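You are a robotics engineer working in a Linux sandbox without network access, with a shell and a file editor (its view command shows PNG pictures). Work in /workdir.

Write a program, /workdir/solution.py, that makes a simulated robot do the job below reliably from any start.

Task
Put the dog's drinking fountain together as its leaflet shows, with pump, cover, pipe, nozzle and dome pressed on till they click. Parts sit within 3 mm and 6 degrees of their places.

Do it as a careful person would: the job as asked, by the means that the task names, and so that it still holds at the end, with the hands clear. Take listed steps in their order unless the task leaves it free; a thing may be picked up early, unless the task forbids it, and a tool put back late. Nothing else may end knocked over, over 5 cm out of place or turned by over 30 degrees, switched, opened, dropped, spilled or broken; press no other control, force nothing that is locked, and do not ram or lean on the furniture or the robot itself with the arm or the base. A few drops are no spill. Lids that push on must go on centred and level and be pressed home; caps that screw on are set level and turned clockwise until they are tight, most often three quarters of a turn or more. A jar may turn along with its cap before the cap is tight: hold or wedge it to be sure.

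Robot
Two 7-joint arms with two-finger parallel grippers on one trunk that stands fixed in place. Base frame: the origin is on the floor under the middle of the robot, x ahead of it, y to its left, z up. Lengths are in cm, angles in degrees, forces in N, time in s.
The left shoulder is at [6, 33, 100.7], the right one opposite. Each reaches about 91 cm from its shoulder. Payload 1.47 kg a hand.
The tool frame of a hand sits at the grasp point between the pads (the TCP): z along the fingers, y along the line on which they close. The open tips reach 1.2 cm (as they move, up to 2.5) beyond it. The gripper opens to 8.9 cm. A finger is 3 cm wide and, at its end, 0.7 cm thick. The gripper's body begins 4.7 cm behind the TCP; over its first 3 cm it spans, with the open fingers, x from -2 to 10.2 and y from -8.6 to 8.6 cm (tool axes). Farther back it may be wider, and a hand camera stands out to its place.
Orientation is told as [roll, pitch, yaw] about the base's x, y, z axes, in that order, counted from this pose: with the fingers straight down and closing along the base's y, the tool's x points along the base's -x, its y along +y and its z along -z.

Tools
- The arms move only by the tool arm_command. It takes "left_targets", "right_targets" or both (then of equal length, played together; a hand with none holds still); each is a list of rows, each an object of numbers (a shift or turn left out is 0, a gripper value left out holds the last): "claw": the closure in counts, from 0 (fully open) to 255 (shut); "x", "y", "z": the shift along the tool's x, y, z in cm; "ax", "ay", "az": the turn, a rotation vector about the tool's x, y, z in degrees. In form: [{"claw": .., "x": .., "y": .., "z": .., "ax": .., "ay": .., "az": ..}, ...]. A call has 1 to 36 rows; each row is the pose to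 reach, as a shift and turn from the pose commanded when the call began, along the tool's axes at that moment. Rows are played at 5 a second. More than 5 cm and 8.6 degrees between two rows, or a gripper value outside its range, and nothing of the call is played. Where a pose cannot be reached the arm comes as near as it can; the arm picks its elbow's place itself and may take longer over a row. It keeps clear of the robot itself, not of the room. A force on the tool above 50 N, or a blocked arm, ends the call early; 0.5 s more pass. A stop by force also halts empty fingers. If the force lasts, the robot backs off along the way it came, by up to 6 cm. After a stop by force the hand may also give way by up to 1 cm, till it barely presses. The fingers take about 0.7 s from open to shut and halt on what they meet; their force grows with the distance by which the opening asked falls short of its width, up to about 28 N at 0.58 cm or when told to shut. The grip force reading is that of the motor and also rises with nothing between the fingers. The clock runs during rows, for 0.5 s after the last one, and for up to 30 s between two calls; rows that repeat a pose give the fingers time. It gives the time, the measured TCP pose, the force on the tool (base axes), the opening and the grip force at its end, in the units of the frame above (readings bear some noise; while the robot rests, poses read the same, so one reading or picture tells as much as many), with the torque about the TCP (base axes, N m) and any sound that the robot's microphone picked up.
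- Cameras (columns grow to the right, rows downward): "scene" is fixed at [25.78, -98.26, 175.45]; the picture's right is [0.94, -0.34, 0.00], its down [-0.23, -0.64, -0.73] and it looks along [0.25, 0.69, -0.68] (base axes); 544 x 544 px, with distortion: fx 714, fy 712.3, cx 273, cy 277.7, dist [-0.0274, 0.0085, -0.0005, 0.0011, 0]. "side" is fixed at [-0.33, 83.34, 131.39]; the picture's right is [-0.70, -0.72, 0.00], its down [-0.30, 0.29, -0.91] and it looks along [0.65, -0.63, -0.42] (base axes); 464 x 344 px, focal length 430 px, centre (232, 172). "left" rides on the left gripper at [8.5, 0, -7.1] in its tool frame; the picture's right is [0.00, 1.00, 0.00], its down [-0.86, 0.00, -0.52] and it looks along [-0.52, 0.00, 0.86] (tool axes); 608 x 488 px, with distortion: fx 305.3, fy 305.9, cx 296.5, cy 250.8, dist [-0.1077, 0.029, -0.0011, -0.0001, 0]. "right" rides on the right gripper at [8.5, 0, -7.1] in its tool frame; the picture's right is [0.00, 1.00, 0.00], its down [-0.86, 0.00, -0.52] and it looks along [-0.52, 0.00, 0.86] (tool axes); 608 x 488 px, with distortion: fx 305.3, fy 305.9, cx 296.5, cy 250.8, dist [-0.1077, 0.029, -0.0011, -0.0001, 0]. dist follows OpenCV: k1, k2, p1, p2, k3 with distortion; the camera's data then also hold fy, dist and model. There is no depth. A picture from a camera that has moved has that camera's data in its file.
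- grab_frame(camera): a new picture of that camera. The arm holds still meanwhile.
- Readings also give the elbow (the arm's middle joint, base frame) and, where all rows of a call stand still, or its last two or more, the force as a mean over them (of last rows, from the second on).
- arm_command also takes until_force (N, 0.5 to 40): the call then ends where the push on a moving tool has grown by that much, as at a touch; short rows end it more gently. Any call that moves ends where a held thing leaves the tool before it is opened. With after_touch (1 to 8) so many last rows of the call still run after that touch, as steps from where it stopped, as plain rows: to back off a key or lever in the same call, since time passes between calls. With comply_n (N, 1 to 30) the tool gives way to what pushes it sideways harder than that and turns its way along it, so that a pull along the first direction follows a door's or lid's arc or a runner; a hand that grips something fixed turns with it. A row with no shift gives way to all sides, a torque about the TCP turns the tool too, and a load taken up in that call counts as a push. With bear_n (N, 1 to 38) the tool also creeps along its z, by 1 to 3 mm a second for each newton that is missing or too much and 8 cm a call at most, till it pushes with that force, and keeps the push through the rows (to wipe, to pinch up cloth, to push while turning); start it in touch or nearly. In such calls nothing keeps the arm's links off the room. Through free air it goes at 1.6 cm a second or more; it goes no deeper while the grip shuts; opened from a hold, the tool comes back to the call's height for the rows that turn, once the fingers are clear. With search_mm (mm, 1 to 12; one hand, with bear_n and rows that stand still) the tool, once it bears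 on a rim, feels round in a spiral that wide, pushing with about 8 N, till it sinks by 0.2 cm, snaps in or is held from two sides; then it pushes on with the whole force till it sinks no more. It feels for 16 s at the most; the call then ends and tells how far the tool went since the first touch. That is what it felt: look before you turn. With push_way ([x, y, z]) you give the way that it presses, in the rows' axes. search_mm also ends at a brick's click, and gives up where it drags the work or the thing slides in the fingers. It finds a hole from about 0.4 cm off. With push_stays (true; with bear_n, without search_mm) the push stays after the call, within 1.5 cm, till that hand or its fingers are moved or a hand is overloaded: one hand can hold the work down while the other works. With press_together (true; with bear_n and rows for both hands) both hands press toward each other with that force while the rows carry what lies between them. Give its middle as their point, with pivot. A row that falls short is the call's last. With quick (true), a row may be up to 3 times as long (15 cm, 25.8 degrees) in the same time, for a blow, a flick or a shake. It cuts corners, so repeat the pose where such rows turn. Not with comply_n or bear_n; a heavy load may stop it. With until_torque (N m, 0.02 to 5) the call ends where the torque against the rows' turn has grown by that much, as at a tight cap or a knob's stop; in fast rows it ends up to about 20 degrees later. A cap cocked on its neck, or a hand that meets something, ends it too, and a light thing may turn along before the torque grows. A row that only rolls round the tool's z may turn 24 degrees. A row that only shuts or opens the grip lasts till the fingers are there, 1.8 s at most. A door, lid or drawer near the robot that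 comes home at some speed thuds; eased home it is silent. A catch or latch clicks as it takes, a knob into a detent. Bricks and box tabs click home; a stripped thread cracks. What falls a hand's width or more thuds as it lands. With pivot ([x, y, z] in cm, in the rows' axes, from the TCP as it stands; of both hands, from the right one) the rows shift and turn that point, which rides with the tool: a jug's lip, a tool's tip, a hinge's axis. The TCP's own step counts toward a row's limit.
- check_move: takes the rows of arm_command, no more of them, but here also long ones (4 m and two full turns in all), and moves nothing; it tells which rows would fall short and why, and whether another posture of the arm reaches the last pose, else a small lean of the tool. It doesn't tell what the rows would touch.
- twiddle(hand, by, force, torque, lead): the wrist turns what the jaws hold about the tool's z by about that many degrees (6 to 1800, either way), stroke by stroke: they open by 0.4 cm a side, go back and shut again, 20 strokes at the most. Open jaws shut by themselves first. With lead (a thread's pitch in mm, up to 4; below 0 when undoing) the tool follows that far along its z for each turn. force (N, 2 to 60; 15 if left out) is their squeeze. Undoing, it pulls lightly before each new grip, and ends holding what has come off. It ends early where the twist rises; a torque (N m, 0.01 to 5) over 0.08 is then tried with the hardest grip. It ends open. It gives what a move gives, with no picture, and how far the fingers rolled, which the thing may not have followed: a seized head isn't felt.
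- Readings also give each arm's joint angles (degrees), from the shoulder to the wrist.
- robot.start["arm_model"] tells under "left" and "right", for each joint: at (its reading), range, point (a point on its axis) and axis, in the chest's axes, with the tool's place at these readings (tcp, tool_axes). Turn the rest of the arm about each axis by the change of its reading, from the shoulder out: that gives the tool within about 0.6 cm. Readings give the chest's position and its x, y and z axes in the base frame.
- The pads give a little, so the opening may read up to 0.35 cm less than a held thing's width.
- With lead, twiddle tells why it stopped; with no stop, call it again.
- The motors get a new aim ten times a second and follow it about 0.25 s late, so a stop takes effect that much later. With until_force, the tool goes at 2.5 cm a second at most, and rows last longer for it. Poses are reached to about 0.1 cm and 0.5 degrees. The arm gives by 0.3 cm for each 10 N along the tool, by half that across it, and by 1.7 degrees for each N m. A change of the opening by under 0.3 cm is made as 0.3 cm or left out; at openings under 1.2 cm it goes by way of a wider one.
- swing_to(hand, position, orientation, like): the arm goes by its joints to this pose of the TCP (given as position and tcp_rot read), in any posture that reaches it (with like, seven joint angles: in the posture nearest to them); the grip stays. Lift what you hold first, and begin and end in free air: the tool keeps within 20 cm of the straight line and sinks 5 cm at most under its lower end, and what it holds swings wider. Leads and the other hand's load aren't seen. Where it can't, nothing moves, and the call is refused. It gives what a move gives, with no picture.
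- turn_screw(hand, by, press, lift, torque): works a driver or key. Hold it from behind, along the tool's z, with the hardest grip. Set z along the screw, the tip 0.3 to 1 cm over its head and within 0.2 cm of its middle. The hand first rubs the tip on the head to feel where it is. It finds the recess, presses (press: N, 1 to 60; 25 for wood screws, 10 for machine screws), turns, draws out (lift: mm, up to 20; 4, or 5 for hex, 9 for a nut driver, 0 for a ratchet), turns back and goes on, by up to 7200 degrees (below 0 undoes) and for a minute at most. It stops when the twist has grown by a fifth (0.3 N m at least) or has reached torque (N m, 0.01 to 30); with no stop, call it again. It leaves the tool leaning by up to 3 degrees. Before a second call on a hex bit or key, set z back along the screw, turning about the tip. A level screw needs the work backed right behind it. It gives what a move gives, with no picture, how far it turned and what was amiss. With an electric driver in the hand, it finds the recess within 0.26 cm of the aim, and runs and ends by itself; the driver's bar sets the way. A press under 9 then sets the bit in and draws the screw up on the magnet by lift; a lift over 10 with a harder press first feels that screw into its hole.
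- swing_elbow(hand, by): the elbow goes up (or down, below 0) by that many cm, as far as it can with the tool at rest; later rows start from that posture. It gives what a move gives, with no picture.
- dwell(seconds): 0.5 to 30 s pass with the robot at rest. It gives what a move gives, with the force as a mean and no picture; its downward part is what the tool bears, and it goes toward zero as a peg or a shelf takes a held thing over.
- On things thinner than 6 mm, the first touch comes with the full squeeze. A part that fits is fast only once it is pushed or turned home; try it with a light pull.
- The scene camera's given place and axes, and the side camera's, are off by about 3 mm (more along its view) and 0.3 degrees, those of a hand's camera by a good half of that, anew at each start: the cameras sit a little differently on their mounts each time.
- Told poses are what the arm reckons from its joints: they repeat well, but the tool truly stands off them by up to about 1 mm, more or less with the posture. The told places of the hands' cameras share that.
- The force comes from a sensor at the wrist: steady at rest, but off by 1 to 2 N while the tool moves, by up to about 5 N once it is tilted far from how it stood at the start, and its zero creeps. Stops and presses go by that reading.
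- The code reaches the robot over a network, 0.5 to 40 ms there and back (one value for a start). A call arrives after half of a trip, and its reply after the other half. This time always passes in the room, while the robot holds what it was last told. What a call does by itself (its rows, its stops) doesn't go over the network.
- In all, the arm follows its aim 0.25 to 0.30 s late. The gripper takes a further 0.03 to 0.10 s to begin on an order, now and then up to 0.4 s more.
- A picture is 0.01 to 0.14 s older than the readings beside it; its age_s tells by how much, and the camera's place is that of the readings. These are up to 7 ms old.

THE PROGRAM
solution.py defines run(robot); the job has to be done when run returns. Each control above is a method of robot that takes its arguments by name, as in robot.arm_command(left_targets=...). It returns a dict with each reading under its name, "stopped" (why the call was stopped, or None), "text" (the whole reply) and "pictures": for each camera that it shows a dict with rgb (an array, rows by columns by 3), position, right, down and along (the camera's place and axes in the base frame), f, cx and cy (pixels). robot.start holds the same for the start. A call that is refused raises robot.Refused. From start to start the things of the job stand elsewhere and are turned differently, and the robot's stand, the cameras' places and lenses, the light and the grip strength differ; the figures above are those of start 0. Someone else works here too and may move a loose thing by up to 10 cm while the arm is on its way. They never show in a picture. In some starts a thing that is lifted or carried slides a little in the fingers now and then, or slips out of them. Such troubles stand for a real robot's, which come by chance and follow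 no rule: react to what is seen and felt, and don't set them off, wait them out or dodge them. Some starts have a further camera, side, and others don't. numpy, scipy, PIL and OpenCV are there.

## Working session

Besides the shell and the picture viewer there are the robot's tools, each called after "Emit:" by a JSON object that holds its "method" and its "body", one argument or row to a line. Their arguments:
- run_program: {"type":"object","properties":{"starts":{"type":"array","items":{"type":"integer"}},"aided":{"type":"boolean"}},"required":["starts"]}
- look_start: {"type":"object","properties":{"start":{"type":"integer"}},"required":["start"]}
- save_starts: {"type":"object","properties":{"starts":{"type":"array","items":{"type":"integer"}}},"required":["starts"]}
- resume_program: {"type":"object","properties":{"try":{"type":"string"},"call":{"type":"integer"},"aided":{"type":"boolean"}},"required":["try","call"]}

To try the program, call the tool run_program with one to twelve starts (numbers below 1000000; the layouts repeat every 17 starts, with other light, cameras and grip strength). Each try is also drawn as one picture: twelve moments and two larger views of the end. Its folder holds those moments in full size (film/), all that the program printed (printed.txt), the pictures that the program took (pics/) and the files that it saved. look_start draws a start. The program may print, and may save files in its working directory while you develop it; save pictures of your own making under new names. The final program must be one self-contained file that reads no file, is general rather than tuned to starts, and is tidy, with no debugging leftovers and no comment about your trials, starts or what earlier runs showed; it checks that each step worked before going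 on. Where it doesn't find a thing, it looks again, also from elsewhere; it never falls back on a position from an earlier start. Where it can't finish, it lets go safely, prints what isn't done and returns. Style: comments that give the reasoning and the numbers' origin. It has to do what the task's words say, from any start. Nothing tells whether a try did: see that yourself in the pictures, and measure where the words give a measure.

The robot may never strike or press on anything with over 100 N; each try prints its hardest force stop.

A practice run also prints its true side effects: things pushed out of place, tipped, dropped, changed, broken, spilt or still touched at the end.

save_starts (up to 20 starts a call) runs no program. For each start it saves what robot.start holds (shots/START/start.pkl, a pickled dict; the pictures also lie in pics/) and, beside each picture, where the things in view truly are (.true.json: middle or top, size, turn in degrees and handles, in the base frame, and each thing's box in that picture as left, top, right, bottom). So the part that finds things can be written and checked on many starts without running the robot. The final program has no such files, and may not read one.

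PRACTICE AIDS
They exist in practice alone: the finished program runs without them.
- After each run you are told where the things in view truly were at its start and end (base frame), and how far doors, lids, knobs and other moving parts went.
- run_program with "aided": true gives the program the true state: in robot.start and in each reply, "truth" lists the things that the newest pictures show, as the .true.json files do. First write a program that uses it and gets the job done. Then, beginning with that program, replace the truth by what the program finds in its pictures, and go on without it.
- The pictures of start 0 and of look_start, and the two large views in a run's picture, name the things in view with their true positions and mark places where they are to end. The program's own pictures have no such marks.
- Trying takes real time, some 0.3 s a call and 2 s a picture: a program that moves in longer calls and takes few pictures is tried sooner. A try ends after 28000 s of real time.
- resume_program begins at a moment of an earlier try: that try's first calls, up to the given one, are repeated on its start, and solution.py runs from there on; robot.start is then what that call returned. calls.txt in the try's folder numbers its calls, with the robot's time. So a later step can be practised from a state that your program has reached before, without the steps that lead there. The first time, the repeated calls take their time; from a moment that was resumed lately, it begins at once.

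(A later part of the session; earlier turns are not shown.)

```bash
cd /workdir; cat src/d_scene.py
```

```text
# ---------------------------------------------------------------------------------------------
# What is known of the table and the things on it.
# ---------------------------------------------------------------------------------------------

CELL = 0.25
GRID = np.moveaxis(np.mgrid[25:120:CELL, -90:90:CELL], 0, -1)   # the map: all that the arms reach
# A true match scores 0.5 to 0.9 from nearby and a chance match up to 0.4. So a new thing has to do well,
# while one that is expected only has to do fairly.
SURE, FAIR = 0.45, 0.3


def cells(points):
    index = np.round((points[..., :2] - GRID[0, 0]) / CELL).astype(int)
    return tuple(np.moveaxis(np.clip(index, 0, np.array(GRID.shape[:2]) - 1), -1, 0))


def cover(points):
    """The map cells within the outline of some points."""
    corners = cv2.convexHull(np.stack(cells(points)[::-1], 1).astype(np.int32))
    return cv2.fillConvexPoly(np.zeros(GRID.shape[:2], np.uint8), corners, 1) > 0


def room_in(mask):
    """For each map cell of a mask, the distance to the mask's border."""
    return cv2.distanceTransform(mask.astype(np.uint8), cv2.DIST_L2, cv2.DIST_MASK_PRECISE) * CELL


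def wide_part(mask, radius):
    """What a disc of that radius can sweep within a mask."""
    return room_in(room_in(mask) < radius) < radius


def widened(heights, margin):
    return cv2.dilate(heights, cv2.getStructuringElement(cv2.MORPH_ELLIPSE, (2 * round(margin / CELL) + 1,) * 2))


def resting(kind, lean, roll=0):
    """The pose of a kind that rests at height 0 with its middle over the origin and its axis leaning to +x."""
    pose = turn(Y * lean) @ turn(Z * roll) @ shift(*-kind.body.middle)
    return raised(pose, -carry(pose, kind.body.corners)[:, 2].min())


def postures(kind, leans):
    return [resting(kind, lean, roll) for lean in leans for roll in (kind.rolls if lean % 180 else [0])]


def lean_of(thing):
    return angle_between(thing.axis, Z)


def is_lying(thing):
    return 25 < lean_of(thing) < 155


def facing_skin(picture, body, pose):
    """Some points on the side of a body that is turned to the camera."""
    eye, skin, normals = carry(inverse(pose), picture.eye), body.skin[:300], body.normals[:300]
    return carry(pose, skin[(unit(eye - skin) * normals).sum(1) > 0.35])


def paint_on(thing, picture, others=()):
    """How fully a picture shows a thing's paint in its place, from 0 to 1. Bores and shade may hide 40 % of it."""
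    kind, contrast = thing.kind, 1.0
    skin = facing_skin(picture, kind.body, thing.pose)
    if kind.magnet > 0 and lean_of(thing) > 25:
        # The magnet shows how it lies: even in shade, two thirds of the rest are half as bright again.
        skin = skin[~kind.body.hides(*(carry(inverse(thing.pose), points) for points in (skin, picture.eye)))]
        dark = carry(inverse(thing.pose), skin)[:, 2] < kind.magnet
        light = np.log(picture.sample(picture.linear, picture.project(skin))[:, 1] + 1)
        if 0 < dark.sum() < len(dark):
            contrast = np.clip((np.percentile(light[~dark], 33) - np.median(light[dark])) / 0.4, 0, 1)
            skin = skin[~dark]
    pixels = picture.project(skin[picture.shows(skin, others)])
    seen = picture.sample(picture.open_view, pixels).sum()
    return contrast * (min(1, picture.sample(picture.colours[kind.colour], pixels).sum() / seen / 0.6) if seen > 3 else 1)


def rate(thing, pictures, others=()):
    """How well the pictures bear a thing out (0 to about 0.8), and the most of it that one could show."""
    sights = [Sight(picture, thing.kind.body, thing.pose, others) for picture in pictures]
    scores = [sight.match(thing.pose, np.zeros((1, 3)), 0.6)[0] * paint_on(thing, sight.picture, others) for sight in sights]
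    shares = [sight.share for sight in sights]
    return np.average(scores, weights=np.square(shares) + 1e-6) / thing.kind.clarity, max(shares)


def hold_in(picture, load):
    """The part in the fingers as a picture shows it, with its pose in the tool frame."""
    body, tool = load.kind.body, picture.tool
    if load.kind is FOAM:
        tool = tool @ np.diag([1, min(1, (picture.opening + 0.1) / width_of(FOAM)), 1, 1])     # squeezed oval
    pose = tool @ load.pose
    # Where it shows as expected, its distance is known better from how it was taken than from its size,
    # and so is the lean of a small part: 1 degree moves its edges by less than a pixel.
    kept, free = (Thing(load.kind, refine([(body, pose)], [picture], [0.1, 0.1, 0, lean, lean, lean],
                                          axes=picture.axes.T) @ pose) for lean in (1.0 * (body.reach > 4), 2.0))
    kept.score = rate(kept, [picture])[0]
    trials = [kept]
    if kept.score < FAIR or length(kept.middle - carry(pose, body.middle)) > 0.15 or gap(free.pose, pose)[1] > 4:
        # It has slid between the pads, or swung about them.
        tip = tool @ shift(0, 0, 1.7)
        for angle in range(-24, 25, 8):
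            slid = tip @ turn(Y * angle) @ inverse(tip) @ pose
            slid = align([(body, slid)], [picture], lattice(1.0, 0.08, tool[:3, 0], tool[:3, 2])) @ slid
            slid = refine([(body, slid)], [picture], [0.2, 0.05, 0.2, 1, 5, 1], axes=tool[:3, :3]) @ slid
            trials.append(Thing(load.kind, slid, rate(Thing(load.kind, slid), [picture])[0] - 0.05))
    if load.kind is FILTER:
        # Its arc can creep out from under the pad, which turns it in its own plane.
        turns = []
        for angle in range(-12, 13, 4):
            crept = pose @ turn(Z * angle)
            crept = align([(body, crept)], [picture], lattice(0.8, 0.08, *pose[:3, :2].T)) @ crept
            crept = refine([(body, crept)], [picture], [0.3, 0.3, 0.2, 2, 2, 5], spans=(8, 5, 3, 2)) @ crept
            turns.append(Thing(FILTER, crept, rate(Thing(FILTER, crept), [picture])[0]))
        crept = max(turns, key=lambda thing: thing.score)
        trials += [crept] * int(gap(crept.pose, kept.pose)[1] > 2)
    best = max((thing for thing in trials if thing is kept or thing.score > FAIR - 0.05), key=lambda thing: thing.score)
    return Thing(load.kind, inverse(tool) @ best.pose, best.score)


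def guesses(kind, posture, picture, area, floors, patience):
    """Tries a kind in every turn at every place where the picture shows its colour."""
    body, lean = kind.body, round(angle_between(posture[:3, 2], Z))
    period = kind.repeat if lean % 180 == 0 else 180 if kind.reversible and lean == 90 else 360
    # The turns are so close that no point of it is more than 0.35 cm from where it is in one of them.
    count = max(1, int(np.ceil(np.radians(period) * body.reach / 0.7)))
    poses = [turn(Z * period * k / count) @ posture for k in range(count)]
    pixel = (picture.eye[2] - floors.min()) / picture.focal[0]
    painted = picture.colours[kind.colour] * picture.spare
    solid = np.maximum(painted, 0.8 * (picture.open_view - picture.colours["table"]) * picture.spare)

    stride = 2 if body.radius > 5 else 1
    places = GRID[::stride, ::stride][area[::stride, ::stride]]
    places = np.c_[places, floors[cells(places)]]
    nearby = cv2.blur(painted, (int(2 * body.radius / pixel) + 1,) * 2)
    places = places[picture.sample(nearby, picture.project(places + carry(poses[0], body.middle))) > 0.15]

    # First by outline, which is cheap: filled inside and clear around. Within a tile a thing looks the same.
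    tiles = np.unique(np.floor((places - floors.min() * Z) / (6 * stride)), axis=0, return_inverse=True)[1].ravel()
    trials = []
    for tile in np.unique(tiles):
        centre = places[tiles == tile].mean(0)
        shifts = places[tiles == tile] - centre
        moves = picture.project(centre + carry(poses[0], body.middle) + shifts)
        moves = (moves - moves.mean(0))[:, None]
        for pose in poses:
            pose = shift(*centre) @ pose
            inside = picture.project(facing_skin(picture, body, pose))
            rim = cv2.convexHull(picture.project(carry(pose, body.corners[::3])).astype(np.float32))[:, 0]
            rim = rim + unit(rim - rim.mean(0)) * 0.7 / pixel
            filled = picture.sample(solid, inside[:30] + moves).mean(1)
            fit = np.where(filled > 0.65, filled - 0.3 * picture.sample(solid, rim[::2] + moves).mean(1), 0)
            if fit.max() > 0:
                trials.append((fit.max(), pose, shifts[fit > fit.max() - 0.15]))

    # Then by edges. An outline says less of a small thing, so more of its trials go on.
    for _, pose, shifts in sorted(trials, key=lambda trial: -trial[0])[:int(patience * (4 + 500 / body.reach ** 2))]:
        sight = Sight(picture, body, pose)
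        scores = sight.match(pose, shifts, max(0.6, round(0.3 * stride / pixel) / 2)) * min(1, 1.5 * sight.share)
        guess = Thing(kind, shift(*shifts[scores.argmax()]) @ pose)
        guess.score = scores.max() * paint_on(guess, picture)
        yield guess


class Scene:
    def __init__(self, level):
        self.level = level                              # the table's height
        self.loose = []                                 # things that lie about
        self.stack = []                                 # the basin and what has been fitted, in order
        self.leads = {}                                 # for a missing kind, the places worth a closer look
        self.doubted = []                               # what was thought to be there, and did not bear that out
        self.tumbled = {NOZZLE}                         # the kinds that need not be upright; the nozzle is laid out so
        self.bare = np.zeros(GRID.shape[:2], bool)      # where the table's top has been seen, or a part on it

    def of_kind(self, kind):
        return [thing for thing in self.loose if thing.kind is kind]

    def bodies(self, without=()):
        return [(thing.kind.body, thing.pose) for thing in self.stack + self.loose if thing not in without]

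    def map_table(self, pictures):
        points = np.dstack([GRID, np.full(self.bare.shape, self.level)])
        for picture in pictures:
            plain = picture.colours["table"] * (length(picture.edge_field(1.0)) < 0.45)
            self.bare |= wide_part(picture.sample(plain, picture.project(points)) > 0.9, 1.5)

    def top(self):
        """The table's extent. Floor and paper can have its colour, but an edge parts them from it."""
        pieces, _ = ndimage.label(wide_part(self.bare, 1.5))
        return cover(GRID[pieces == pieces[cells(self.stack[0].middle)] if self.stack else pieces > 0])

    def foreign(self, radius=2.0):
        """Where something wide stands that is no known part (the leaflet, a plant), or nothing was seen.

        A patch that the table's top surrounds is shade or a part, unless it is wider than those are.
        """
        unknown = wide_part(np.maximum.accumulate(self.top(), 0) & ~self.bare, radius)
        pieces, _ = ndimage.label(unknown)
        return unknown & np.isin(pieces, pieces[-1]) | wide_part(unknown, 6)

    def heights(self, things, with_foreign=False):
        """The height of what stands on each map cell, widened by a cell; 0 where nothing does."""
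        heights = np.zeros(self.bare.shape, np.float32)
        if with_foreign and self.stack:
            # The leaflet leans back by 26 degrees and is 28 cm high; 15 degrees are counted on.
            foreign = self.foreign()
            heights[:] = foreign * (self.level + np.minimum(4 + np.cumsum(foreign, 0) * CELL * 3.7, 28))
        for thing in things:
            points = carry(thing.pose, np.r_[thing.kind.body.skin, thing.kind.body.corners])
            np.maximum.at(heights, cells(points), points[:, 2])
        return widened(heights, CELL)

    def floors(self, without=None):
        """The height of what a part could rest on."""
        return np.maximum(self.heights([t for t in self.stack + self.of_kind(STAND) if t is not without]), self.level)

    def account(self, pictures):
        """Marks what the known things explain, so that nothing else is seen into it."""
        for picture in pictures:
            claimed = np.zeros(picture.spare.shape, np.uint8)
            for thing in self.stack + self.loose:
                mask = picture.silhouette(thing.kind.body, thing.pose)
                if not (thing.kind is STAND or thing in self.stack and thing.kind.body.radius > 5):
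                    claimed |= mask
                elif mask.any():
                    # Other things may rest on these, so only their edges are theirs.
                    points = Sight(picture, thing.kind.body, thing.pose).points
                    for pixel in picture.project(carry(thing.pose, points[length(points[:, :2]) > 1])):
                        cv2.circle(claimed, pixel.round().astype(int), 2, 1, -1)
            picture.spare = 1 - cv2.dilate(claimed, np.ones((3, 3))).astype(np.float32)

    def settle(self, thing, pictures, height=0.4):
        """Fits a roughly placed thing to the pictures and gives its score; None if they can't show it."""
        others = self.bodies(without=[thing] + self.of_kind(STAND))
        lean = 8 if (is_lying(thing) or thing.perched) and height else 0
        freedom = [1, 1, height, lean, lean, 20 if is_lying(thing) or thing.kind.repeat else 0]
        thing.pose = refine([(thing.kind.body, thing.pose)], pictures, freedom, others, (4, 2.5, 2)) @ thing.pose
        thing.score, share = rate(thing, pictures, others)
        return thing.score if share > 0.5 else None

    def rested(self, thing):
        """A thing's pose when it is let down on what lies under it: a picture tells its height and lean poorly."""
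        pose = thing.pose
        if thing.perched:
            return pose
        for lean in thing.kind.leans:
            if abs(lean - lean_of(thing)) < 6.5:
                level = turn(np.cross(Z, heading(bearing(thing.axis))) * (lean - lean_of(thing)))
                pose = shift(*thing.middle) @ level @ shift(*-thing.middle) @ thing.pose
        points = carry(pose, thing.kind.body.corners)
        foot = points[:, 2].min()
        under = self.floors(without=thing)[cells(points[points[:, 2] < foot + 0.3])]
        under = under[np.abs(under - foot) < 1.5]
        return raised(pose, np.median(under) - foot if len(under) else 0)

    def bareness(self, thing, picture):
        """The share of a thing in whose stead the picture shows the table. A few stray points don't count."""
        skin = facing_skin(picture, thing.kind.body, thing.pose)
        pixels = picture.project(skin[picture.shows(skin, self.bodies(without=[thing] + self.of_kind(STAND)))])
        return (picture.sample(picture.colours["table"], pixels).sum() - 4) / max(len(pixels), 1)

    def shows_gap(self, thing, picture):
        """Blur and rough placing account for an eighth of a thing at the most."""
        return self.bareness(thing, picture) > 0.2 + thing.kind.holes

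    def misfit(self, thing, picture):
        """How badly a thing's outline fits: table where it should be, and something else within 12 pixels of it."""
        away = cv2.distanceTransform(1 - picture.silhouette(thing.kind.body, thing.pose), cv2.DIST_L2, 3)
        unknown = (picture.open_view - picture.colours["table"]) * picture.spare
        return max(0, self.bareness(thing, picture)) + np.average(unknown, weights=(away > 2) * (away < 12) + 1e-9)

    def variants(self, thing):
        """The poses that a thing may truly be in, as far as it has been seen."""
        kind, poses = thing.kind, [thing.pose]
        if thing.perched:
            # It may hang down on one side.
            poses += [shift(*thing.middle) @ turn(lean * heading(angle)) @ shift(*-thing.middle) @ thing.pose
                      for lean in (20, 40) for angle in range(0, 360, 45)]
        elif lean_of(thing) > 25:
            # From afar the two ends of a small thing look alike, and so do its ways of resting. It may also be propped up.
            spot = shift(*thing.middle[:2], carry(thing.pose, kind.body.corners)[:, 2].min())
            headings = range(0, 360 - 180 * kind.reversible, 180 if is_lying(thing) and not kind.repeat else 45)
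            poses += [spot @ turn(Z * (bearing(thing.axis) + angle)) @ posture
                      for angle in headings for posture in postures(kind, (65, *kind.leans))]
            poses += [spot @ turn(Z * angle) @ resting(kind, lean)
                      for angle in range(0, kind.repeat or 1, 20) for lean in (0, 180)[:2 - kind.reversible]]
        return poses

    def confirm(self, thing, picture, again=False):
        """Fits a known thing to a new picture. False if that shows that the thing isn't there.

        When it is seen `again`, from so near that the hand shades it, only a gap counts against it.
        """
        kind, first, trials = thing.kind, thing.pose, []
        for thing.pose in [first] if again else self.variants(thing):
            pose = self.rested(thing)
            others = self.bodies(without=[thing] + self.of_kind(STAND))
            thing.pose = align([(kind.body, pose)], [picture], lattice(1.0, 0.12, X, Y), others) @ pose
            if (is_lying(thing) or thing.perched) and not again:
                self.settle(thing, [picture], height=0.2)
            thing.pose = self.rested(thing)
            score = self.settle(thing, [picture], height=0)
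            unusual = all(abs(lean_of(thing) - lean) > 1 for lean in (0, 180, *kind.leans)) and not thing.perched
            trials.append(((score or 0) - self.misfit(thing, picture) - 0.15 * unusual, score, thing.pose))
        _, score, pose = max(trials, key=lambda trial: trial[0])
        thing.score = score or 0
        thing.pose = pose if thing.score > FAIR else first
        return thing.score > FAIR or (again or score is None) and not self.shows_gap(thing, picture)

    def sift(self, picture, target=None, again=False):
        """Gives up the loose things that a picture shows to have left, and seeks them in it. Gives those things."""
        gone = [thing for thing in self.loose if (thing is target or self.shows_gap(thing, picture))
                and not self.confirm(thing, picture, again and thing is target)]
        for thing in gone:
            self.doubt(thing)
        for thing in gone:
            self.search(thing.kind, [picture])
        return gone

    def locate_stack(self, pictures):
        """Fits the fountain to the pictures as one body. False if they don't show it."""
        basin = self.stack[0]
        for span, step, blur in ((1.0, 0.12, 1.5), (12, 0.3, 3.0)):
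            motion = align([(BASIN.body, basin.pose)], pictures, lattice(span, step, X, Y), self.bodies([basin]), blur)
            motion = refine([(BASIN.body, motion @ basin.pose)], pictures, [0.5, 0.5, 0, 0, 0, 0],
                            [(thing.kind.body, motion @ thing.pose) for thing in self.stack[1:]]) @ motion
            basin.score, share = rate(Thing(BASIN, motion @ basin.pose), pictures,
                                      [(thing.kind.body, motion @ thing.pose) for thing in self.stack[1:]])
            if basin.score > FAIR:
                break
        else:
            return False
        # The next part goes on the last ones, so they have the last word; but the filters have play.
        guides = [thing for thing in self.stack[1:] if thing.kind is not FILTER]
        guides = [thing for thing in guides if thing.kind is PIPE or thing in guides[-2:]] or [basin]
        motion = refine([(thing.kind.body, motion @ thing.pose) for thing in guides], pictures, [0.1, 0.1, 0, 0, 0, 0],
                        [(thing.kind.body, motion @ thing.pose) for thing in self.stack if thing not in guides]) @ motion
        for thing in self.stack:
            thing.pose = motion @ thing.pose
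        return True

    def locate_pockets(self, pictures):
        """The holder turns freely on the tower, and only its divider shows how it stands."""
        def fit(angle):
            # Its place is known to 0.1 cm, which must not pass for a turn.
            pose = holder.pose @ turn(Z * angle)
            sights = [Sight(picture, DIVIDER, pose, self.bodies()) for picture in pictures]
            return sum(sight.match(pose, lattice(0.2, 0.02, pose[:3, 1]), 1.5).max() * len(sight.points) for sight in sights)

        holder = next(thing for thing in self.stack if thing.kind is HOLDER)
        angle = max(sorted(np.arange(-30, 30, 0.5), key=abs), key=fit)
        for thing in self.stack[self.stack.index(holder):]:
            thing.pose = thing.pose @ turn(Z * angle)

    def clashes(self, thing):
        """Whether a thing would take up the room of a known one."""
        for other in self.stack + self.loose:
            if other.kind is BASIN:
                if apart(thing.middle, other.middle) < 2.5:
                    return True
            elif STAND not in (thing.kind, other.kind) and length(thing.middle - other.middle) < 2:
                return True
        return False

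    def lose(self, thing):
        (self.loose if thing in self.loose else self.stack).remove(thing)
        self.leads[thing.kind] = [thing.middle]

    def doubt(self, thing):
        self.lose(thing)
        self.doubted.append(thing)

    def bar_for(self, thing):
        """The score that a find needs: more where the like of it has let the hand down before."""
        return SURE + 0.15 * any(old.kind is thing.kind and apart(old.middle, thing.middle) < 2 for old in self.doubted)

    def finds(self, trials, pictures, hints):
        """Fits guesses to the picture that each came from, then to all. Yields those that hold good, each with a rank.

        All that fit the first picture fairly are noted in `hints`.
        """
        for guess, picture in trials:
            if (self.settle(guess, [picture]) or 0) > FAIR:
                hints.append((guess.score, guess.middle))
                if (self.settle(guess, pictures) or 0) > self.bar_for(guess):
                    # A chance match in mid air is lost when the thing is let down.
                    guess.pose = self.rested(guess)
                    if (self.settle(guess, pictures, height=0) or 0) > self.bar_for(guess) - 0.07:
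                        yield guess.score - self.misfit(guess, picture), guess

    def search(self, kind, pictures, thorough=True):
        """Looks for one more thing of a kind: in its usual posture, and if thorough in any that it may have got into."""
        def best(choices, area, count):
            trials = [(guess, picture) for posture, floors in choices for picture in pictures
                      for guess in guesses(kind, posture, picture, area, floors, 6 if thorough else 1)
                      if not self.clashes(guess)]
            return sorted(trials, key=lambda trial: -trial[0].score)[:count]

        tumbled = thorough and kind in self.tumbled
        leans = [*kind.leans, 0] if kind is NOZZLE else [0, *kind.leans]
        leans = leans + [180] * (not kind.reversible and kind not in (BASIN, STAND)) if tumbled else leans[:1]
        # Nothing comes to rest on a peg or a rim.
        floors = widened(-widened(-self.floors(), 1.0), 1.0 + kind.body.reach / 4)
        area = (room_in(self.top()) > 0.5) & (room_in(~self.foreign(kind.body.radius + 2)) > 1)
        area &= apart(np.abs(GRID), SHOULDER) < 88
        self.account(pictures)
        hints = []
        trials = [trial for posture in postures(kind, leans) for trial in best([(posture, floors)], area, 8)]
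        trials += [(Thing(PIPE, raised(stand.pose, STAND_TOP)), min(pictures, key=lambda p: apart(p.eye, stand.middle)))
                   for stand in self.of_kind(STAND) if kind is PIPE]
        found = list(self.finds(trials, pictures, hints))
        if tumbled and self.stack and kind.body.reach > 3 and not any(thing.score > SURE + 0.1 for _, thing in found):
            # A large part can also lean on the fountain, at any angle and height.
            choices = product(postures(kind, range(20, 90, 15)), [0 * floors + self.level + h for h in (0.3, 2.3, 4.3, 6.3)])
            trials = best(choices, area & (apart(GRID, self.stack[0].middle) < 17), 12)
            for guess, _ in trials:
                guess.perched = True
            found += self.finds(trials, pictures, hints)
        for picture in pictures:
            picture.spare = np.ones_like(picture.spare)
        if not found:
            leads = self.leads.setdefault(kind, [])
            for _, place in sorted(hints, key=lambda hint: -hint[0]):
                if len(leads) < 4 and all(apart(place, lead) > 8 for lead in leads):
                    leads.append(place)
            return None
        thing = max(found, key=lambda entry: entry[0])[1]
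        (self.stack if kind is BASIN else self.loose).append(thing)
        self.bare |= room_in(~cover(carry(thing.pose, kind.body.corners))) < 1
        return thing
```

```bash
cd /workdir; cat src/e_arm.py
```

```text
# ---------------------------------------------------------------------------------------------
# One arm with its hand and camera.
# ---------------------------------------------------------------------------------------------

class Trouble(Exception):
    """A step did not go as it should. The work is then looked over, and the step tried again."""


DOWN = turn(X * 180)    # the fingers point down, and the camera is on the side away from the robot
STRAIGHT = 64.9         # from shoulder to wrist with the elbow straight, by the arm's model


def leaning(azimuth, tilt):
    """The hand with its fingers `tilt` off the vertical, pointing toward an azimuth."""
    return turn(Z * azimuth) @ turn(Y * -tilt) @ DOWN


def between(first, last, step):
    """Poses on the straight way, at most `step` cm and 7.5 degrees apart (a row may turn by 8.6)."""
    count = max(1, int(np.ceil(max(gap(first, last) / (step, 7.5)))))
    way, spin = place_of(last) - place_of(first), rotation_of(inverse(first) @ last)
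    return [shift(*way * k / count) @ first @ turn(spin * k / count) for k in range(1, count + 1)]


class Link:
    """The robot, with its latest readings and the count of push fits that have been heard to hold."""

    def __init__(self, robot):
        self.robot, self.readings, self.clicks = robot, dict(robot.start), 0

    def call(self, control, **arguments):
        try:
            reply = getattr(self.robot, control)(**arguments)
        except self.robot.Refused as refusal:
            raise Trouble(f"the robot refused ({refusal})") from None
        self.readings.update(reply)
        heard = str(reply.get("heard"))
        self.clicks += heard.count("snap") - heard.count("pop")
        return reply


class Arm:
    def __init__(self, link, side):
        self.link, self.side = link, side
        self.sign = 1 if side == "left" else -1
        self.shoulder = SHOULDER * (1, self.sign, 1)
        self.home = shift(32, 50 * self.sign, 108) @ leaning(30 * self.sign, 0)
        self.mount, self.table_colour = np.zeros(3), None
        self.load = None        # the part in the fingers, with its pose in the tool frame

    def read(self, name):
        return np.array(self.link.readings[f"{self.side}_{name}"], float)

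    @property
    def pose(self):
        roll, pitch, yaw = self.read("tcp_rot")
        return shift(*self.read("position")) @ turn(Z * yaw) @ turn(Y * pitch) @ turn(X * roll) @ turn(Y * 180)

    @property
    def opening(self):
        return float(self.read("gripper_width"))

    @property
    def pinches(self):
        """Idle fingers read up to 0.4 N, and the foam, the softest part, pushes back with 2 N or more."""
        return self.read("grip_force") > 0.7

    @property
    def holds(self):
        return self.load and self.pinches

    @property
    def is_wound_up(self):
        """The arm picks its own elbow, and after wide moves it can be left with its joints near their stops.

        From an upper arm that leans far back it would go on to that state as soon as it reaches out.
        """
        joints = self.read("joint angles")
        return np.abs(joints[[0, 2, 4]]).max() > 105 or joints[1] < -58

    def picture(self):
        reply = self.link.call("grab_frame", camera=self.side)
        picture = Picture(reply["pictures"][self.side], self.pose, self.opening, self.mount)
        if self.table_colour is not None:
            picture.sort_colours(self.table_colour)
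        return picture

    # What the arm can reach. These take one tool pose or an array of them.

    def wrist(self, poses):
        """By the arm's model the wrist lies 24.7 cm behind the TCP, and from there 7.6 cm toward the shoulder."""
        along = poses[..., :3, 2]
        behind = place_of(poses) - 24.7 * along
        inward = self.shoulder - behind
        return behind + 7.6 * unit(inward - along * (inward * along).sum(-1, keepdims=True))

    def stretch(self, poses):
        return length(self.wrist(poses) - self.shoulder)

    def azimuth(self, poses):
        return bearing(self.wrist(poses) - self.shoulder)

    def twist(self, poses):
        """How far the hand is rolled against the arm: about the last joint's angle, which ends at 175."""
        across, along = poses[..., :3, 0], poses[..., :3, 2]
        return wrap(bearing(across + along * across[..., 2:] / (1.0001 - along[..., 2:])) - self.azimuth(poses))

    def within_reach(self, pose, margin=0.3):
        for _ in range(3):
            pose = shift(*heading(self.azimuth(pose)) * min(0, STRAIGHT - margin - self.stretch(pose))) @ pose
        return pose

    def sweep(self, last):
        """Poses from here to `last` on which the last joint turns the way that avoids its stop."""
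        first, joint = self.pose, self.sign * self.read("joint angles")[6]
        twists = (joint + wrap(self.twist(first) - joint), self.twist(last))
        ends = np.array([[*place_of(pose), *rotation_of(tipping(-Z, pose[:3, 2])), self.azimuth(pose) + twist]
                         for pose, twist in zip((first, last), twists)])
        way = ends[1] - ends[0]
        count = 2 + int(max(length(way[:3]) / 3, np.hypot(length(way[3:6]), way[6]) / 6.5))
        return [shift(*row[:3]) @ turn(row[3:6]) @ turn(Z * row[6]) @ DOWN for row in np.linspace(*ends, count)]

    def can_reach(self, pose, lift):
        """Asks the robot itself, which also knows its joint limits and its own body."""
        way = [self.within_reach(above) for above in self.sweep(raised(pose, lift))[::-4][::-1]]
        return "every row is in reach" in self.link.call("check_move", **self.targets(self.rows(way + [pose])))["text"]

    # Moving.

    def rows(self, poses, origin=None):
        steps = inverse(self.pose if origin is None else origin) @ np.array(poses)
        return [dict(zip(("x", "y", "z", "ax", "ay", "az"), map(float, [*place_of(step), *rotation_of(step)])))
                for step in steps]

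    def targets(self, rows):
        return {f"{self.side}_targets": rows}

    def play(self, rows, **options):
        """Gives why the call was stopped, or None."""
        return self.link.call("arm_command", **self.targets(rows), **options)["stopped"]

    def move(self, *poses, step=4.0, touch=None):
        """Goes through the poses. With `touch` it ends on meeting that force, and then gives False."""
        options = {"until_force": touch} if touch else {}
        for _ in range(3):
            path = [row for ends in zip([self.pose, *poses], poses) for row in between(*ends, step)]
            while path:
                # 22 rows turn by less than half a turn, so that their rotation vectors are unambiguous.
                stopped = self.play(self.rows(path[:22]), **options)
                if not stopped:
                    del path[:22]
                elif "left the tool" in stopped and self.holds:
                    # A soft part can lose touch with a pad for a moment.
                    del path[:1 + np.argmin([gap(self.pose, row).sum() for row in path[:22]])]
                elif touch and "as much as was asked" in stopped:
                    return False
                else:
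                    raise Trouble(stopped)
            miss, poses = gap(self.pose, poses[-1]), poses[-1:]
            if all(miss < (0.8, 3)):
                return True
            if any(miss > (2, 6)):
                break
        raise Trouble("the arm fell short of its aim")

    def lower(self, pose):
        """Comes down on a pose from above, as steeply as the reach allows. False if it met something."""
        lifts = np.arange(0, self.pose[2, 3] - pose[2, 3] + 0.01, 1.5)[:0:-1]
        return self.move(*(self.within_reach(raised(pose, lift)) for lift in lifts), pose, touch=5)

    def sink(self, pose):
        """Feels its way down at 1.5 cm/s, at which the arm's lag adds only a few newtons to a touch."""
        return self.move(pose, step=0.3, touch=3)

    def grip(self, opening):
        """The claw's count runs linearly from 8.93 cm at 0 to shut at 255."""
        self.play([{"claw": float(np.clip((8.93 - opening) / 0.0352, 0, 255))}])

    def bend(self, by):
        """How far beyond a touch the arm has to aim in order to push straight down.

        It is a spring of about 11 N/cm that skids outward by a sixth of what it is bent.
        """
        return -by * (Z + heading(self.azimuth(self.pose)) / 6)

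    def relax(self, aim):
        """Takes the aim back to where the hand is, along the line on which the arm is bent."""
        self.play(self.rows(between(aim, self.pose, 0.5), aim))

    def bear(self, force, lowest, clicks=np.inf, steady=False):
        """Pushes straight down until that force, the height `lowest` or that count of clicks, and eases off.

        The steps yield to sideways force, which would shove the basin or lever a part off.
        A part that can tip gives no such force, so a `steady` hand also keeps to its place.
        """
        start = aim = self.pose
        unloaded, trim = self.read("ft_force"), np.zeros(3)
        for _ in range(25):
            felt, drift = self.read("ft_force") - unloaded, place_of(self.pose) - place_of(start)
            if felt[2] >= force or self.pose[2, 3] <= lowest or self.link.clicks >= clicks:
                break
            bent = place_of(aim) - place_of(self.pose)
            if bent[2] < -2.6:
                # At 3 cm the arm would count as blocked. The robot's own press goes on, up to its 38 N.
                if self.play([{"z": 0}] * 10, bear_n=38, push_way=(unit(bent) @ aim[:3, :3]).tolist()):
                    return
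                aim[:3, 3] = place_of(self.pose) + bent * (self.read("ft_force") - unloaded)[2] / felt[2]
                break
            trim += (0.02 * felt - 0.7 * steady * drift) * (1, 1, 0)
            last, aim = aim, aim @ turn(0.7 * rotation_of(inverse(self.pose) @ start))
            aim[:3, 3] = place_of(start) + trim + drift[2] * Z + self.bend(
                np.clip((force - felt[2]) / 15, 0.12, 0.45) - bent[2])
            if self.play(self.rows([aim], last)):
                return
        self.relax(aim)

    def rock(self, centre):
        """Pushes down with about 14 N while it wobbles three times round a point, by 3 degrees."""
        leans = [0 * Z] * 2 + [3 * heading(angle) for angle in range(0, 1080, 45)] + [0 * Z] * 3
        way = [shift(*centre + self.bend(1.3)) @ turn(lean) @ shift(*-centre) @ self.pose for lean in leans]
        if not self.play(self.rows(way)):
            self.relax(way[-1])

    def unwind(self):
        """Takes the usual posture, elbow up and wrist ahead, without moving the hand in the end."""
        self.link.call("swing_to", hand=self.side, position=self.read("position").tolist(),
                       orientation=self.read("tcp_rot").tolist(), like=[-30, 10, 0, 120, 0, 70, 0])
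```

```bash
cd /workdir; cat src/f_plan.py; cat tmp/z_dev.py
```

```text
# ---------------------------------------------------------------------------------------------
# Planning: which arm takes a part, how, and whether it is set down on the way.
# All approaches are vertical, so a hand that is clear of the height map has a clear way there.
# ---------------------------------------------------------------------------------------------

PICK_GAP, RELEASE_GAP = 1.5, 1.1    # how much wider than a part the fingers are as they come and as they go
LIFT = 5.0                          # the straight way up from the table: enough to draw the pipe off its peg
TURNS = np.array([turn(Z * angle) for angle in range(0, 360, 15)])
# The underside of the wrist, a ball of 6 cm, with 1 cm to spare.
WRIST = np.array([(x, y, -np.sqrt(49 - x * x - y * y)) for x, y, _ in lattice(6, 2, X, Y) if x * x + y * y < 49])


def pad_outline(tool, opening):
    """Points round the pad, brought into the plane midway between the fingers."""
    x, z = PAD.solids[0].outline.walk(0.05)[0].T
    return carry(tool, np.c_[x, 0 * x, z + tip_of(opening)])


def lowered_to(height, tool, opening):
    return raised(tool, height - pad_outline(tool, opening)[:, 2].min())


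def hold_of(pad, lines, bottom, top):
    """The pads touch along upright lines; the length of the shortest."""
    spans = [np.clip(pad[np.abs(pad[:, 0] - x) < 0.04, 2], bottom, top) for x in lines]
    return min(np.ptp(span) if len(span) else 0 for span in spans)


def wall_grasps(kind):
    """Across a round wall, at any angle to the axis that the part's ways of resting call for."""
    (_, bottom, top), width = kind.wall, width_of(kind)
    tilts = [10, 19, 27, 33, 40, 50, 60] + [75, 90] * bool(kind.leans)
    for tilt, ahead, depth in product([0, *tilts, *np.negative(tilts)], (0, 0.25, 0.5, 0.9), (0.75, 1.15, 1.6, 2.2, 3)):
        tool = shift(ahead * np.sign(tilt), 0, 0) @ leaning(0, tilt) @ shift(0, 0, -tip_of(width))
        tool = lowered_to(top - depth, tool, width)
        # The part may turn out to stand 0.3 cm off, either way.
        hold = hold_of(pad_outline(tool, width), (-0.3, 0.3), bottom, top)
        if hold > 0.45 and (tilt or not ahead):
            # From 55 degrees on the camera sees the pipe end on, and could not tell how it leans.
            yield tool, width, 0.6 / hold + (kind is PIPE and tilt > 55)


def filter_grasps():
    top, width = 1.7, width_of(FILTER)      # its full height, with the rounded edge
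    for side, azimuth in product((1, -1), (0, 180)):
        # Square on. A pad over the notch would wedge in it, so the pads lie beside it, and their
        # inner corners have to be on the filter, or its arc is squeezed out from under them.
        for tilt, depth in product((0, 8, 13, 20, 35), (0.7, 0.95, 1.12, 1.45)):
            tool = lowered_to(top - depth, leaning(azimuth, tilt), width)
            pad = pad_outline(tool, width)
            corners = carry(tool, np.array([[x, 0, tip_of(width) - PAD_CORNER] for x in (-1.05, 1.05)]))
            if corners[np.argmin(side * corners[:, 0]), 2] < top - 0.13:
                inner = (side * pad[pad[:, 2] < top, 0]).min()
                yield shift(side * (1.55 - inner), 0.3 + width / 2, 0) @ tool, width, 0.5 / depth + tilt / 60
        # Aslant, from the arc to a corner of the notch: to fetch one that lies far off and broadside on.
        for slant, tilt in product((30, 45), (25, 35, 45)):
            corner = carry(turn(Z * -side * slant), np.array([-side * 1.57, 0.3, 0]))
            tool = lowered_to(0.25, leaning(azimuth, tilt), 5.4 - corner[1])
            pad = pad_outline(tool, 5.4 - corner[1])
            aside = -corner[0] - side * (side * pad[pad[:, 2] < top, 0]).max()
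            if hold_of(pad + aside * X, (0, corner[0]), 0, top) > 0.6:
                yield turn(Z * side * slant) @ shift(aside, (5.4 + corner[1]) / 2, 0) @ tool, 5.4 - corner[1], 2.0
        # By its faces and beside the notch, in case it has landed on an edge.
        for tilt in (0, 25, 50):
            yield shift(2.2, 2.8, top / 2) @ turn(X * side * 90) @ lowered_to(0.6, leaning(azimuth, tilt), top), top, 1.0


@cache
def grasps(kind, toppled):
    """Tool poses in a part's own frame; for each the width held, and a cost that grows as the hold gets shorter."""
    found = list(wall_grasps(kind) if kind.wall else filter_grasps())
    if toppled and not kind.reversible:
        # The same from its other end, in case it has landed on its head.
        found += [(shift(0, 0, sum(kind.wall[1:])) @ turn(Y * 180) @ tool, *rest) for tool, *rest in found]
    return tuple(np.array(column) for column in zip(*found))


@cache
def hand_skin(width, spread):
    """Points all over a hand that is to close on `width`, and the height each has to keep over what lies below.

    The pads are there twice, opened and all but closed; the third array marks the latter.
    """
    pieces = [(*piece, spread, False) for piece in hand_bodies(width + spread) + [(FLANGE, np.eye(4))]]
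    pieces += [(*pad, 0.3, True) for pad in hand_bodies(width + 0.3)[:2] if spread]
    rows = []
    for body, pose, wider, closed in pieces:
        if body is PAD:
            # The tips swing forward as the fingers close.
            cloud, spacing = carry(raised(pose, tip_of(width) - tip_of(width + wider)), body.corners), 0.3
        else:
            cloud, spacing = carry(pose, np.r_[body.corners, body.skin]), 2.0 if body is FLANGE else 1.2
        thinned = cloud[np.unique(np.round(cloud / spacing), axis=0, return_index=True)[1]]
        rows += [(point, 0.2 if body is PAD else 0.6, int(closed)) for point in thinned]
    return tuple(np.array(column) for column in zip(*rows))


class Room:
    """What a hand has to keep clear of. It may come close to the fountain's parts; other things cost extra.

    The part that is to be `taken` is only in the way while the fingers are open.
    """
    BERTHS = ((0.6, 0.8), (1.2, 0.4), (2.0, 0.2))   # a sideways distance, and the cost of going nearer

    def __init__(self, scene, taken=(), without=()):
        others = scene.heights([t for t in scene.stack[:1] + scene.loose if t not in [*taken, *without]], with_foreign=True)
        around = np.maximum(np.maximum(others, scene.heights(scene.stack[1:])), scene.level)
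        self.heights = np.maximum(around, scene.heights(taken))
        self.layers = np.dstack([self.heights, around])
        self.berths = [(widened(others, distance), cost) for distance, cost in self.BERTHS]

    def shortfall(self, tools, fingers, tight=False):
        """How much higher the hand would have to be; if `tight`, without the map's spare cell round each thing."""
        skin, margins, closed = hand_skin(*fingers)
        points, layers = carry(tools, skin), -widened(-self.layers, CELL) if tight else self.layers
        return (layers[(*cells(points), closed)] + margins - points[..., 2]).max(-1)

    def cost(self, tools, fingers, slack):
        cost = np.where(self.shortfall(tools, fingers) <= slack, 0, np.inf)
        points = carry(tools[cost == 0], hand_skin(*fingers)[0][::2])
        below = cells(points)
        cost[cost == 0] = sum(extra * (heights[below] > points[..., 2]).any(1) for heights, extra in self.berths)
        return cost

    def wrist_cost(self, wrists):
        points = wrists[..., None, :] + WRIST
        return np.where((self.heights[cells(points)] < points[..., 2]).all(-1), 0, np.inf)


@dataclass
class Site:
    """The poses in which a part is or may be put, and how the hand has to come and go there."""
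    room: Room
    poses: np.ndarray
    fingers: tuple          # the width that they close on, and how much wider they open
    lift: float = LIFT      # the height of the vertical approach
    slack: float = 0.0      # how much higher the hand may stop
    is_seat: bool = False
    falls: bool = False     # the part does not stay as it is put, but falls on its foot


class Planner:
    DETOUR = 1.0    # the cost of setting a part down on the way
    AIMLESS = 20.0  # the cost of merely bringing a part out into the open, to see from there
    EASY = 2.2      # a direct way that costs less is taken without looking for others

    def __init__(self, arms, scene):
        self.arms, self.scene = arms, scene
        self.failed = []    # arms with tool poses that they could not reach
        self.tried = []     # the grasps that have been tried on the present part; another is preferred

    def effort(self, arm, tools, lift, reserve):
        """An upright hand near the middle of its range sees best and reaches most truly.

        With a `reserve` of 1 the limits leave room for what only shows once the part is in the hand;
        below 0 they eat into the margins, as a last resort.
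        """
        tilt = np.degrees(np.arccos(np.clip(-tools[..., 2, 2], -1, 1)))
        twist, stretch, above = np.abs(arm.twist(tools)), arm.stretch(tools), arm.stretch(raised(tools, lift))
        cost = (tilt / 50 + np.maximum(tilt - 35, 0) / 25 + twist / 400 + np.maximum(twist - 135, 0) / 50
                + np.maximum(np.maximum(stretch, above) - 61.5, 0) / 5 + np.maximum(32 - stretch, 0) / 10
                + np.maximum(-tools[..., 2, 0], 0))     # the camera hangs under the hand
        possible = ((tilt < 68 - 6 * reserve) & (twist < 168 - 6 * reserve) & (stretch > 22)
                    & (np.maximum(stretch + 0.5, above) < STRAIGHT - 0.2 - 0.7 * reserve))
        for pose in (pose for other, pose in self.failed if other is arm):
            possible &= (length(place_of(tools) - place_of(pose)) > 3) | (
                np.abs(tools[..., :3, :3] - pose[:3, :3]).max((-1, -2)) > 0.22)
        return np.where(possible, cost, np.inf)

    def ways(self, site, tools, reserve=1):
        """For each arm and grasp, the least cost of working at a site, and the part's pose for it."""
        hands = site.poses[:, None] @ tools
        costs = np.array([self.effort(arm, hands, site.lift, reserve) + site.room.wrist_cost(arm.wrist(hands))
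                          for arm in self.arms])
        for k in range(len(hands)):
            possible = np.isfinite(costs[:, k]).any(0)
            costs[:, k, possible] += site.room.cost(hands[k, possible], site.fingers, site.slack + 0.3 * (1 - reserve))
        return costs.min(1) + 3 * site.falls, site.poses[costs.argmin(1)]

    def site_of(self, thing):
        kind, pose = thing.kind, thing.pose
        poses = pose[None]
        if kind.wall and is_lying(thing):
            # Rolled so that in one of the turns the fingers close level.
            poses = shift(*place_of(pose)) @ turn(Z * bearing(thing.axis)) @ turn(Y * lean_of(thing)) @ TURNS
        elif kind.wall:
            poses = pose @ TURNS
        if kind.reversible and is_lying(thing):
            poses = np.r_[poses, poses @ shift(0, 0, kind.body.height) @ turn(Y * 180)]
        return Site(Room(self.scene, [thing]), poses, (width_of(kind), PICK_GAP))

    def seat(self, kind):
        stack = self.scene.stack
        poses = raised(stack[0].pose, kind.seat) @ TURNS
        if kind is FILTER and stack[-1].kind is HOLDER:
            poses = raised(stack[-1].pose, FILTER.seat - HOLDER.seat) @ TURNS[::12]
        elif kind is FILTER:
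            poses = stack[-1].pose @ TURNS[12:13]
        lift = max(thing.kind.seat + thing.kind.body.height for thing in stack) + 1.2 - kind.seat
        return Site(Room(self.scene), poses, (width_of(kind), RELEASE_GAP), lift, kind.drop, True)

    def stops(self, kind, lying, without=()):
        """For each of up to six free spots, at best such as both arms reach easily: its sites, upright first."""
        scene, room = self.scene, Room(self.scene, without=without)
        free = room_in(scene.top() & (room.heights <= scene.level + 0.01))
        farther = np.max([apart(GRID, arm.shoulder) for arm in self.arms], 0)
        merit = np.where(free > kind.body.reach + 2, np.minimum(free, kind.body.reach + 6) - 0.15 * farther, -np.inf)
        # The heading of a filter, or of a part on its side, decides how it can be taken up again.
        upright = [TURNS @ resting(kind, 0)] if kind.wall else TURNS[:, None] @ resting(kind, 0)
        groups = [(poses, {}) for poses in upright]
        # A flat part can't be left on its side. Let go at a lean of 60 degrees, it falls on its foot.
        lean, traits = (90, {"slack": 0.85}) if kind.wall and kind.leans else (60, {"slack": 3.5, "falls": True})
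        sides = np.array([resting(kind, lean, kind.rolls[0] + half) for half in (0, 180)])
        if lying:
            groups += [(turned @ sides, traits) for turned in TURNS[::2]]
            groups += [(TURNS @ resting(kind, 180), {})] * (not kind.reversible)
        for _ in range(6):
            if np.isinf(merit.max()):
                return
            spot = GRID[np.unravel_index(merit.argmax(), merit.shape)]
            merit[apart(GRID, spot) < 9] = -np.inf
            yield [Site(room, shift(*spot, scene.level) @ poses, (width_of(kind), PICK_GAP), **traits)
                   for poses, traits in groups]

    def route(self, thing):
        """The first leg of the cheapest way to the seat, if any: arm, thing's pose, grasp, its width, and where to."""
        toppled = bool(lean_of(thing) > 25)
        tools, widths, holds = grasps(thing.kind, toppled)
        holds = holds + sum(0.6 * (np.abs(tools - grasp).max((1, 2)) < 0.3) for grasp in self.tried)
        seat = self.seat(thing.kind)
        (here, poses), there = self.ways(self.site_of(thing), tools), self.ways(seat, tools)[0]
        if np.isinf(here.min()):
            here, poses = self.ways(self.site_of(thing), tools, reserve=-0.8)
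        options = [(here + holds + there, seat)]
        if options[0][0].min() > self.EASY:
            for sites in self.stops(thing.kind, toppled, without=[thing]):
                stays = [self.ways(site, tools)[0] for site in sites]
                onwards = [np.inf if site.falls else self.DETOUR + (stay + holds + there).min()
                           for site, stay in zip(sites, stays)]
                for site, stay, onward in zip(sites, stays, onwards):
                    by_upright = self.DETOUR + (stay + holds + stays[0]).min() + onwards[0]
                    onward = min(onwards) if site.falls else min(onward, by_upright)
                    options.append((here + holds + stay + min(onward, self.AIMLESS), site))
        costs, site = min(options, key=lambda option: option[0].min())
        arm, grasp = np.unravel_index(costs.argmin(), costs.shape)
        if np.isinf(costs.min()):
            return None
        return self.arms[arm], poses[arm, grasp], tools[grasp], widths[grasp], site

    def placing(self, arm, held, sites):
        """The best of the sites for a part that is held in this way, and the part's pose there."""
        index = self.arms.index(arm)
        options = [(costs[index, 0], site, poses[index, 0]) for site in sites
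                   for costs, poses in [self.ways(site, inverse(held)[None], reserve=0)]]
        cost, site, pose = min(options, key=lambda option: option[0], default=(np.inf, None, None))
        if np.isinf(cost):
            raise Trouble("there is no way to put it down as it is held")
        return site, pose

    def pressing(self, point, opening, preferred):
        """An arm and a tool pose with the lowest corners of the fingertips on a point of the fountain."""
        tools = [leaning(0, tilt) for tilt in (0, 8, 16, 24, 32)]
        pads = [pad_outline(tool, opening) for tool in tools]
        tools = np.array([shift(*-pad[pad[:, 2] < pad[:, 2].min() + 0.01].mean(0)) @ tool for tool, pad in zip(tools, pads)])
        # The tips are meant to touch, so their margin is given up.
        site = Site(Room(self.scene), shift(*point) @ TURNS, (opening, 0), lift=3, slack=0.35)
        costs, poses = self.ways(site, tools)
        costs += [[0 if arm is preferred else 0.35] for arm in self.arms]
        if np.isinf(costs.min()):
            raise Trouble("there is no way to press it home")
        arm, index = np.unravel_index(costs.argmin(), costs.shape)
        return self.arms[arm], poses[arm, index] @ tools[index]


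# ---- dev hooks
import pickle, time, traceback, builtins
LOG=open('log.txt','w')
def print(*a):
    builtins.print(*a,file=LOG,flush=True)
    if str(a[0]).startswith(('The ','Not ','Trace','{')): builtins.print(*a)
np.set_printoptions(precision=2, suppress=True, linewidth=200)
NAME={'fountain basin':BASIN,'peg stand':STAND,'pump':PUMP,'impeller':IMPELLER,'pump cover':COVER,'foam sleeve':FOAM,'riser pipe':PIPE,'slotted tower':TOWER,'filter holder':HOLDER,'charcoal filter':FILTER,'steel drinking plate':PLATE,'nozzle':NOZZLE,'splash dome':DOME}
DEV=dict(n=0,log=[],job=None,truth=[])
def err(th):
    c=[t for t in DEV['truth'] if NAME.get(t['name']) is th.kind]
    if not c: return '?'
    m=th.middle if th.kind is not STAND else carry(th.pose,np.array([0,0,1.9]))
    t=min(c,key=lambda t:length(np.array(t['centre'])-m)); ax=turn(Z*t['yaw'])@turn(Y*t['tilt'])
    return f"e{m-t['centre']} a{angle_between(ax[:3,2],th.axis):.1f}"+(f" y{wrap(bearing(th.pose[:3,0])-t['yaw'],180):.1f}" if th.kind.repeat>=180 else '')
def show(p): return f"{place_of(p)} tilt{angle_between(p[:3,2],-Z):.0f} az{bearing(p[:3,0]):.0f}"
def hook(owner,name,after):
    f=owner[name] if isinstance(owner,dict) else getattr(owner,name)
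    def g(*a,**k):
        t0=time.process_time(); r=f(*a,**k); s=after(r,*a,**k); dt=time.process_time()-t0
        if s: print(s+(f' cpu{dt:.0f}' if dt>2 else ''))
        return r
    owner.__setitem__(name,g) if isinstance(owner,dict) else setattr(owner,name,g)
def _pic(r,arm):
    DEV['n']+=1; DEV['truth']=arm.link.readings.get('truth') or []; j=DEV['job']; pk=lambda ts:[(t.kind.name,t.pose.copy()) for t in ts]
    DEV['log'].append(dict(n=DEV['n'],side=arm.side,tool=arm.pose,w=arm.opening,mount=arm.mount,tab=arm.table_colour,level=j.scene.level,stack=pk(j.scene.stack),loose=pk(j.scene.loose),load=pk([arm.load] if arm.load else []),truth=DEV['truth']))
    DEV['tool']=arm.pose
    return f" pic{DEV['n']} {arm.side} t{arm.link.readings['t']:.0f} {show(arm.pose)} w{arm.opening}"
hook(Arm,'picture',_pic)
def _play(r,arm,rows,**k):
    o=arm.link.readings; h=o.pop('heard',None)
    if h or (r and 'as much as' not in r): return f"  !! t{o['t']:.0f} {arm.side} heard={h} stopped={r} {show(arm.pose)} w{arm.opening}"
hook(Arm,'play',_play)
_bear=Arm.bear
def _b(s,*a,**k):
    DEV['b0']=s.pose; DEV['f0']=s.read('ft_force'); DEV['bent']=np.zeros(3)
    try: return _bear(s,*a,**k)
    finally: DEV['b0']=None
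Arm.bear=_b
def _n(r,arm,rows,**k):
    if DEV.get('b0') is not None:
        DEV['bent']=DEV['bent']+DEV['b0'][:3,:3]@[rows[-1].get(c,0) for c in 'xyz']
        return f"     nudge d{place_of(arm.pose)-place_of(DEV['b0'])} r{gap(arm.pose,DEV['b0'])[1]:.1f} F{(arm.read('ft_force')-DEV['f0']).round(1)} c{DEV['bent']}"+(f" {k.get('bear_n')}" if k else '')
hook(Arm,'play',_n)
hook(Arm,'sink',lambda r,arm,p:f"   sink free={r} off{place_of(arm.pose)-place_of(p)}")
hook(Arm,'lower',lambda r,arm,p:f"   lower free={r} off{place_of(arm.pose)-place_of(p)} q{arm.read('joint angles').round()}")
hook(Arm,'grip',lambda r,arm,w:f"   grip {w:.1f} -> {arm.opening} {arm.read('grip_force')}N F{arm.read('ft_force')}" if arm.read('grip_force')>0.45 and arm.opening>.5 else None)
hook(Arm,'can_reach',lambda r,arm,p,l:None if r else f"  !! cannot reach {arm.side} {show(p)}")
hook(Scene,'search',lambda r,sc,k,p,**o:f"  search {k.name}: "+(f"{r.score:.2f} {r.middle} lean{lean_of(r):.0f} {err(r)}" if r else 'none'))
hook(Scene,'confirm',lambda r,sc,t,p,*a:f"  confirm {t.kind.name} {r} {t.score:.2f} {t.middle} lean{lean_of(t):.0f} {err(t)}")
hook(Arm,'unwind',lambda r,arm:f"  UNWIND {arm.side} {arm.read('joint angles').round()}")
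hook(Arm,'rock',lambda r,arm,c:f"  ROCKED z{arm.pose[2,3]:.2f} clicks {arm.link.clicks}")
hook(Scene,'locate_stack',lambda r,sc,p:f"  stack {r} {sc.stack[0].score:.2f} {sc.stack[0].middle} {err(sc.stack[0])} top {err(sc.stack[-1])}")
hook(Scene,'locate_pockets',lambda r,sc,p:f"  pockets {err([t for t in sc.stack if t.kind is HOLDER][0])}")
hook(globals(),'hold_in',lambda r,p,l:f"  hold {r.score:.2f} d{place_of(r.pose)-place_of(l.pose)} r{rotation_of(r.pose@inverse(l.pose))} {err(Thing(r.kind,p.tool@r.pose))}")
hook(Planner,'route',lambda r,pl,t:r and f"ROUTE {t.kind.name} {r[0].side} {show(r[1]@r[2])} -> {'seat' if r[4].is_seat else place_of(r[4].poses[0])}")
hook(Job,'feel',lambda r,j,*a,**k:f"  FEEL {r:.2f} clicks={j.link.clicks} t{j.link.readings['t']:.0f}")
_move=Arm.move
def _m(s,*p,**k):
    q=s.read('joint angles'); p0=s.pose
    try: return _move(s,*p,**k)
    except Trouble:
        print('  !! MOVE',s.side,len(p),'from',show(p0),q,'to',show(p[-1]),'at',show(s.pose),s.read('joint angles'),' | '.join(l for l in s.link.readings['text'].split('\n') if not l.startswith(('left_','right_','chest','truth')))[:600]); raise
Arm.move=_m
_init=Job.__init__
def _i(s,r): _init(s,r); DEV['job']=s
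Job.__init__=_i
_run=run
class Timed:
    def __init__(s,r): s.r=r; s.start=r.start; s.Refused=r.Refused; s.T={}
    def __getattr__(s,n):
        def f(**k):
            t0=time.time(); o=getattr(s.r,n)(**k); s.T[n]=round(s.T.get(n,0)+time.time()-t0,1); return o
        return f
ATTEMPTS=4
def run(robot):
    t0=time.time(); robot=Timed(robot)
    try: _run(robot)
    except Exception: print(traceback.format_exc())
    print(robot.T,'real',round(time.time()-t0),'cpu',round(time.process_time()),'mounts',[a.mount for a in DEV['job'].arms],'level',DEV['job'].scene.level)
    pickle.dump(DEV['log'],open('log.pkl','wb'))

hook(Job,'insert',lambda r,j,p,s:f"  INSERT {r} h{j.arm.pose[2,3]-(p@inverse(j.arm.load.pose))[2,3]:.2f}")

def report(job,tag):
    job.arm.picture(); T=DEV['truth']; b=[t for t in T if t['name']=='fountain basin']; o=''
    for th in job.scene.stack[1:]:
        c=[t for t in T if NAME.get(t['name']) is th.kind]
        if c and b:
            t=min(c,key=lambda t:length(np.array(t['centre'])-th.middle)); want=th.middle-job.scene.stack[0].middle+b[0]['centre']; d=np.array(t['centre'])-want; a=min(t['tilt'],180-t['tilt'])
            if np.abs(d).max()>0.15 or a>1 or th.kind in (NOZZLE,DOME): o+=f" {th.kind.name.split()[-1]}{d.round(1)}/{a}"
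    print(f"The {tag}:{o} clicks {job.link.clicks}")
_press=Job.press
def _p(s):
    _press(s)
    if s.scene.stack[-1].kind in (NOZZLE,DOME): report(s,'check')
Job.press=_p
```

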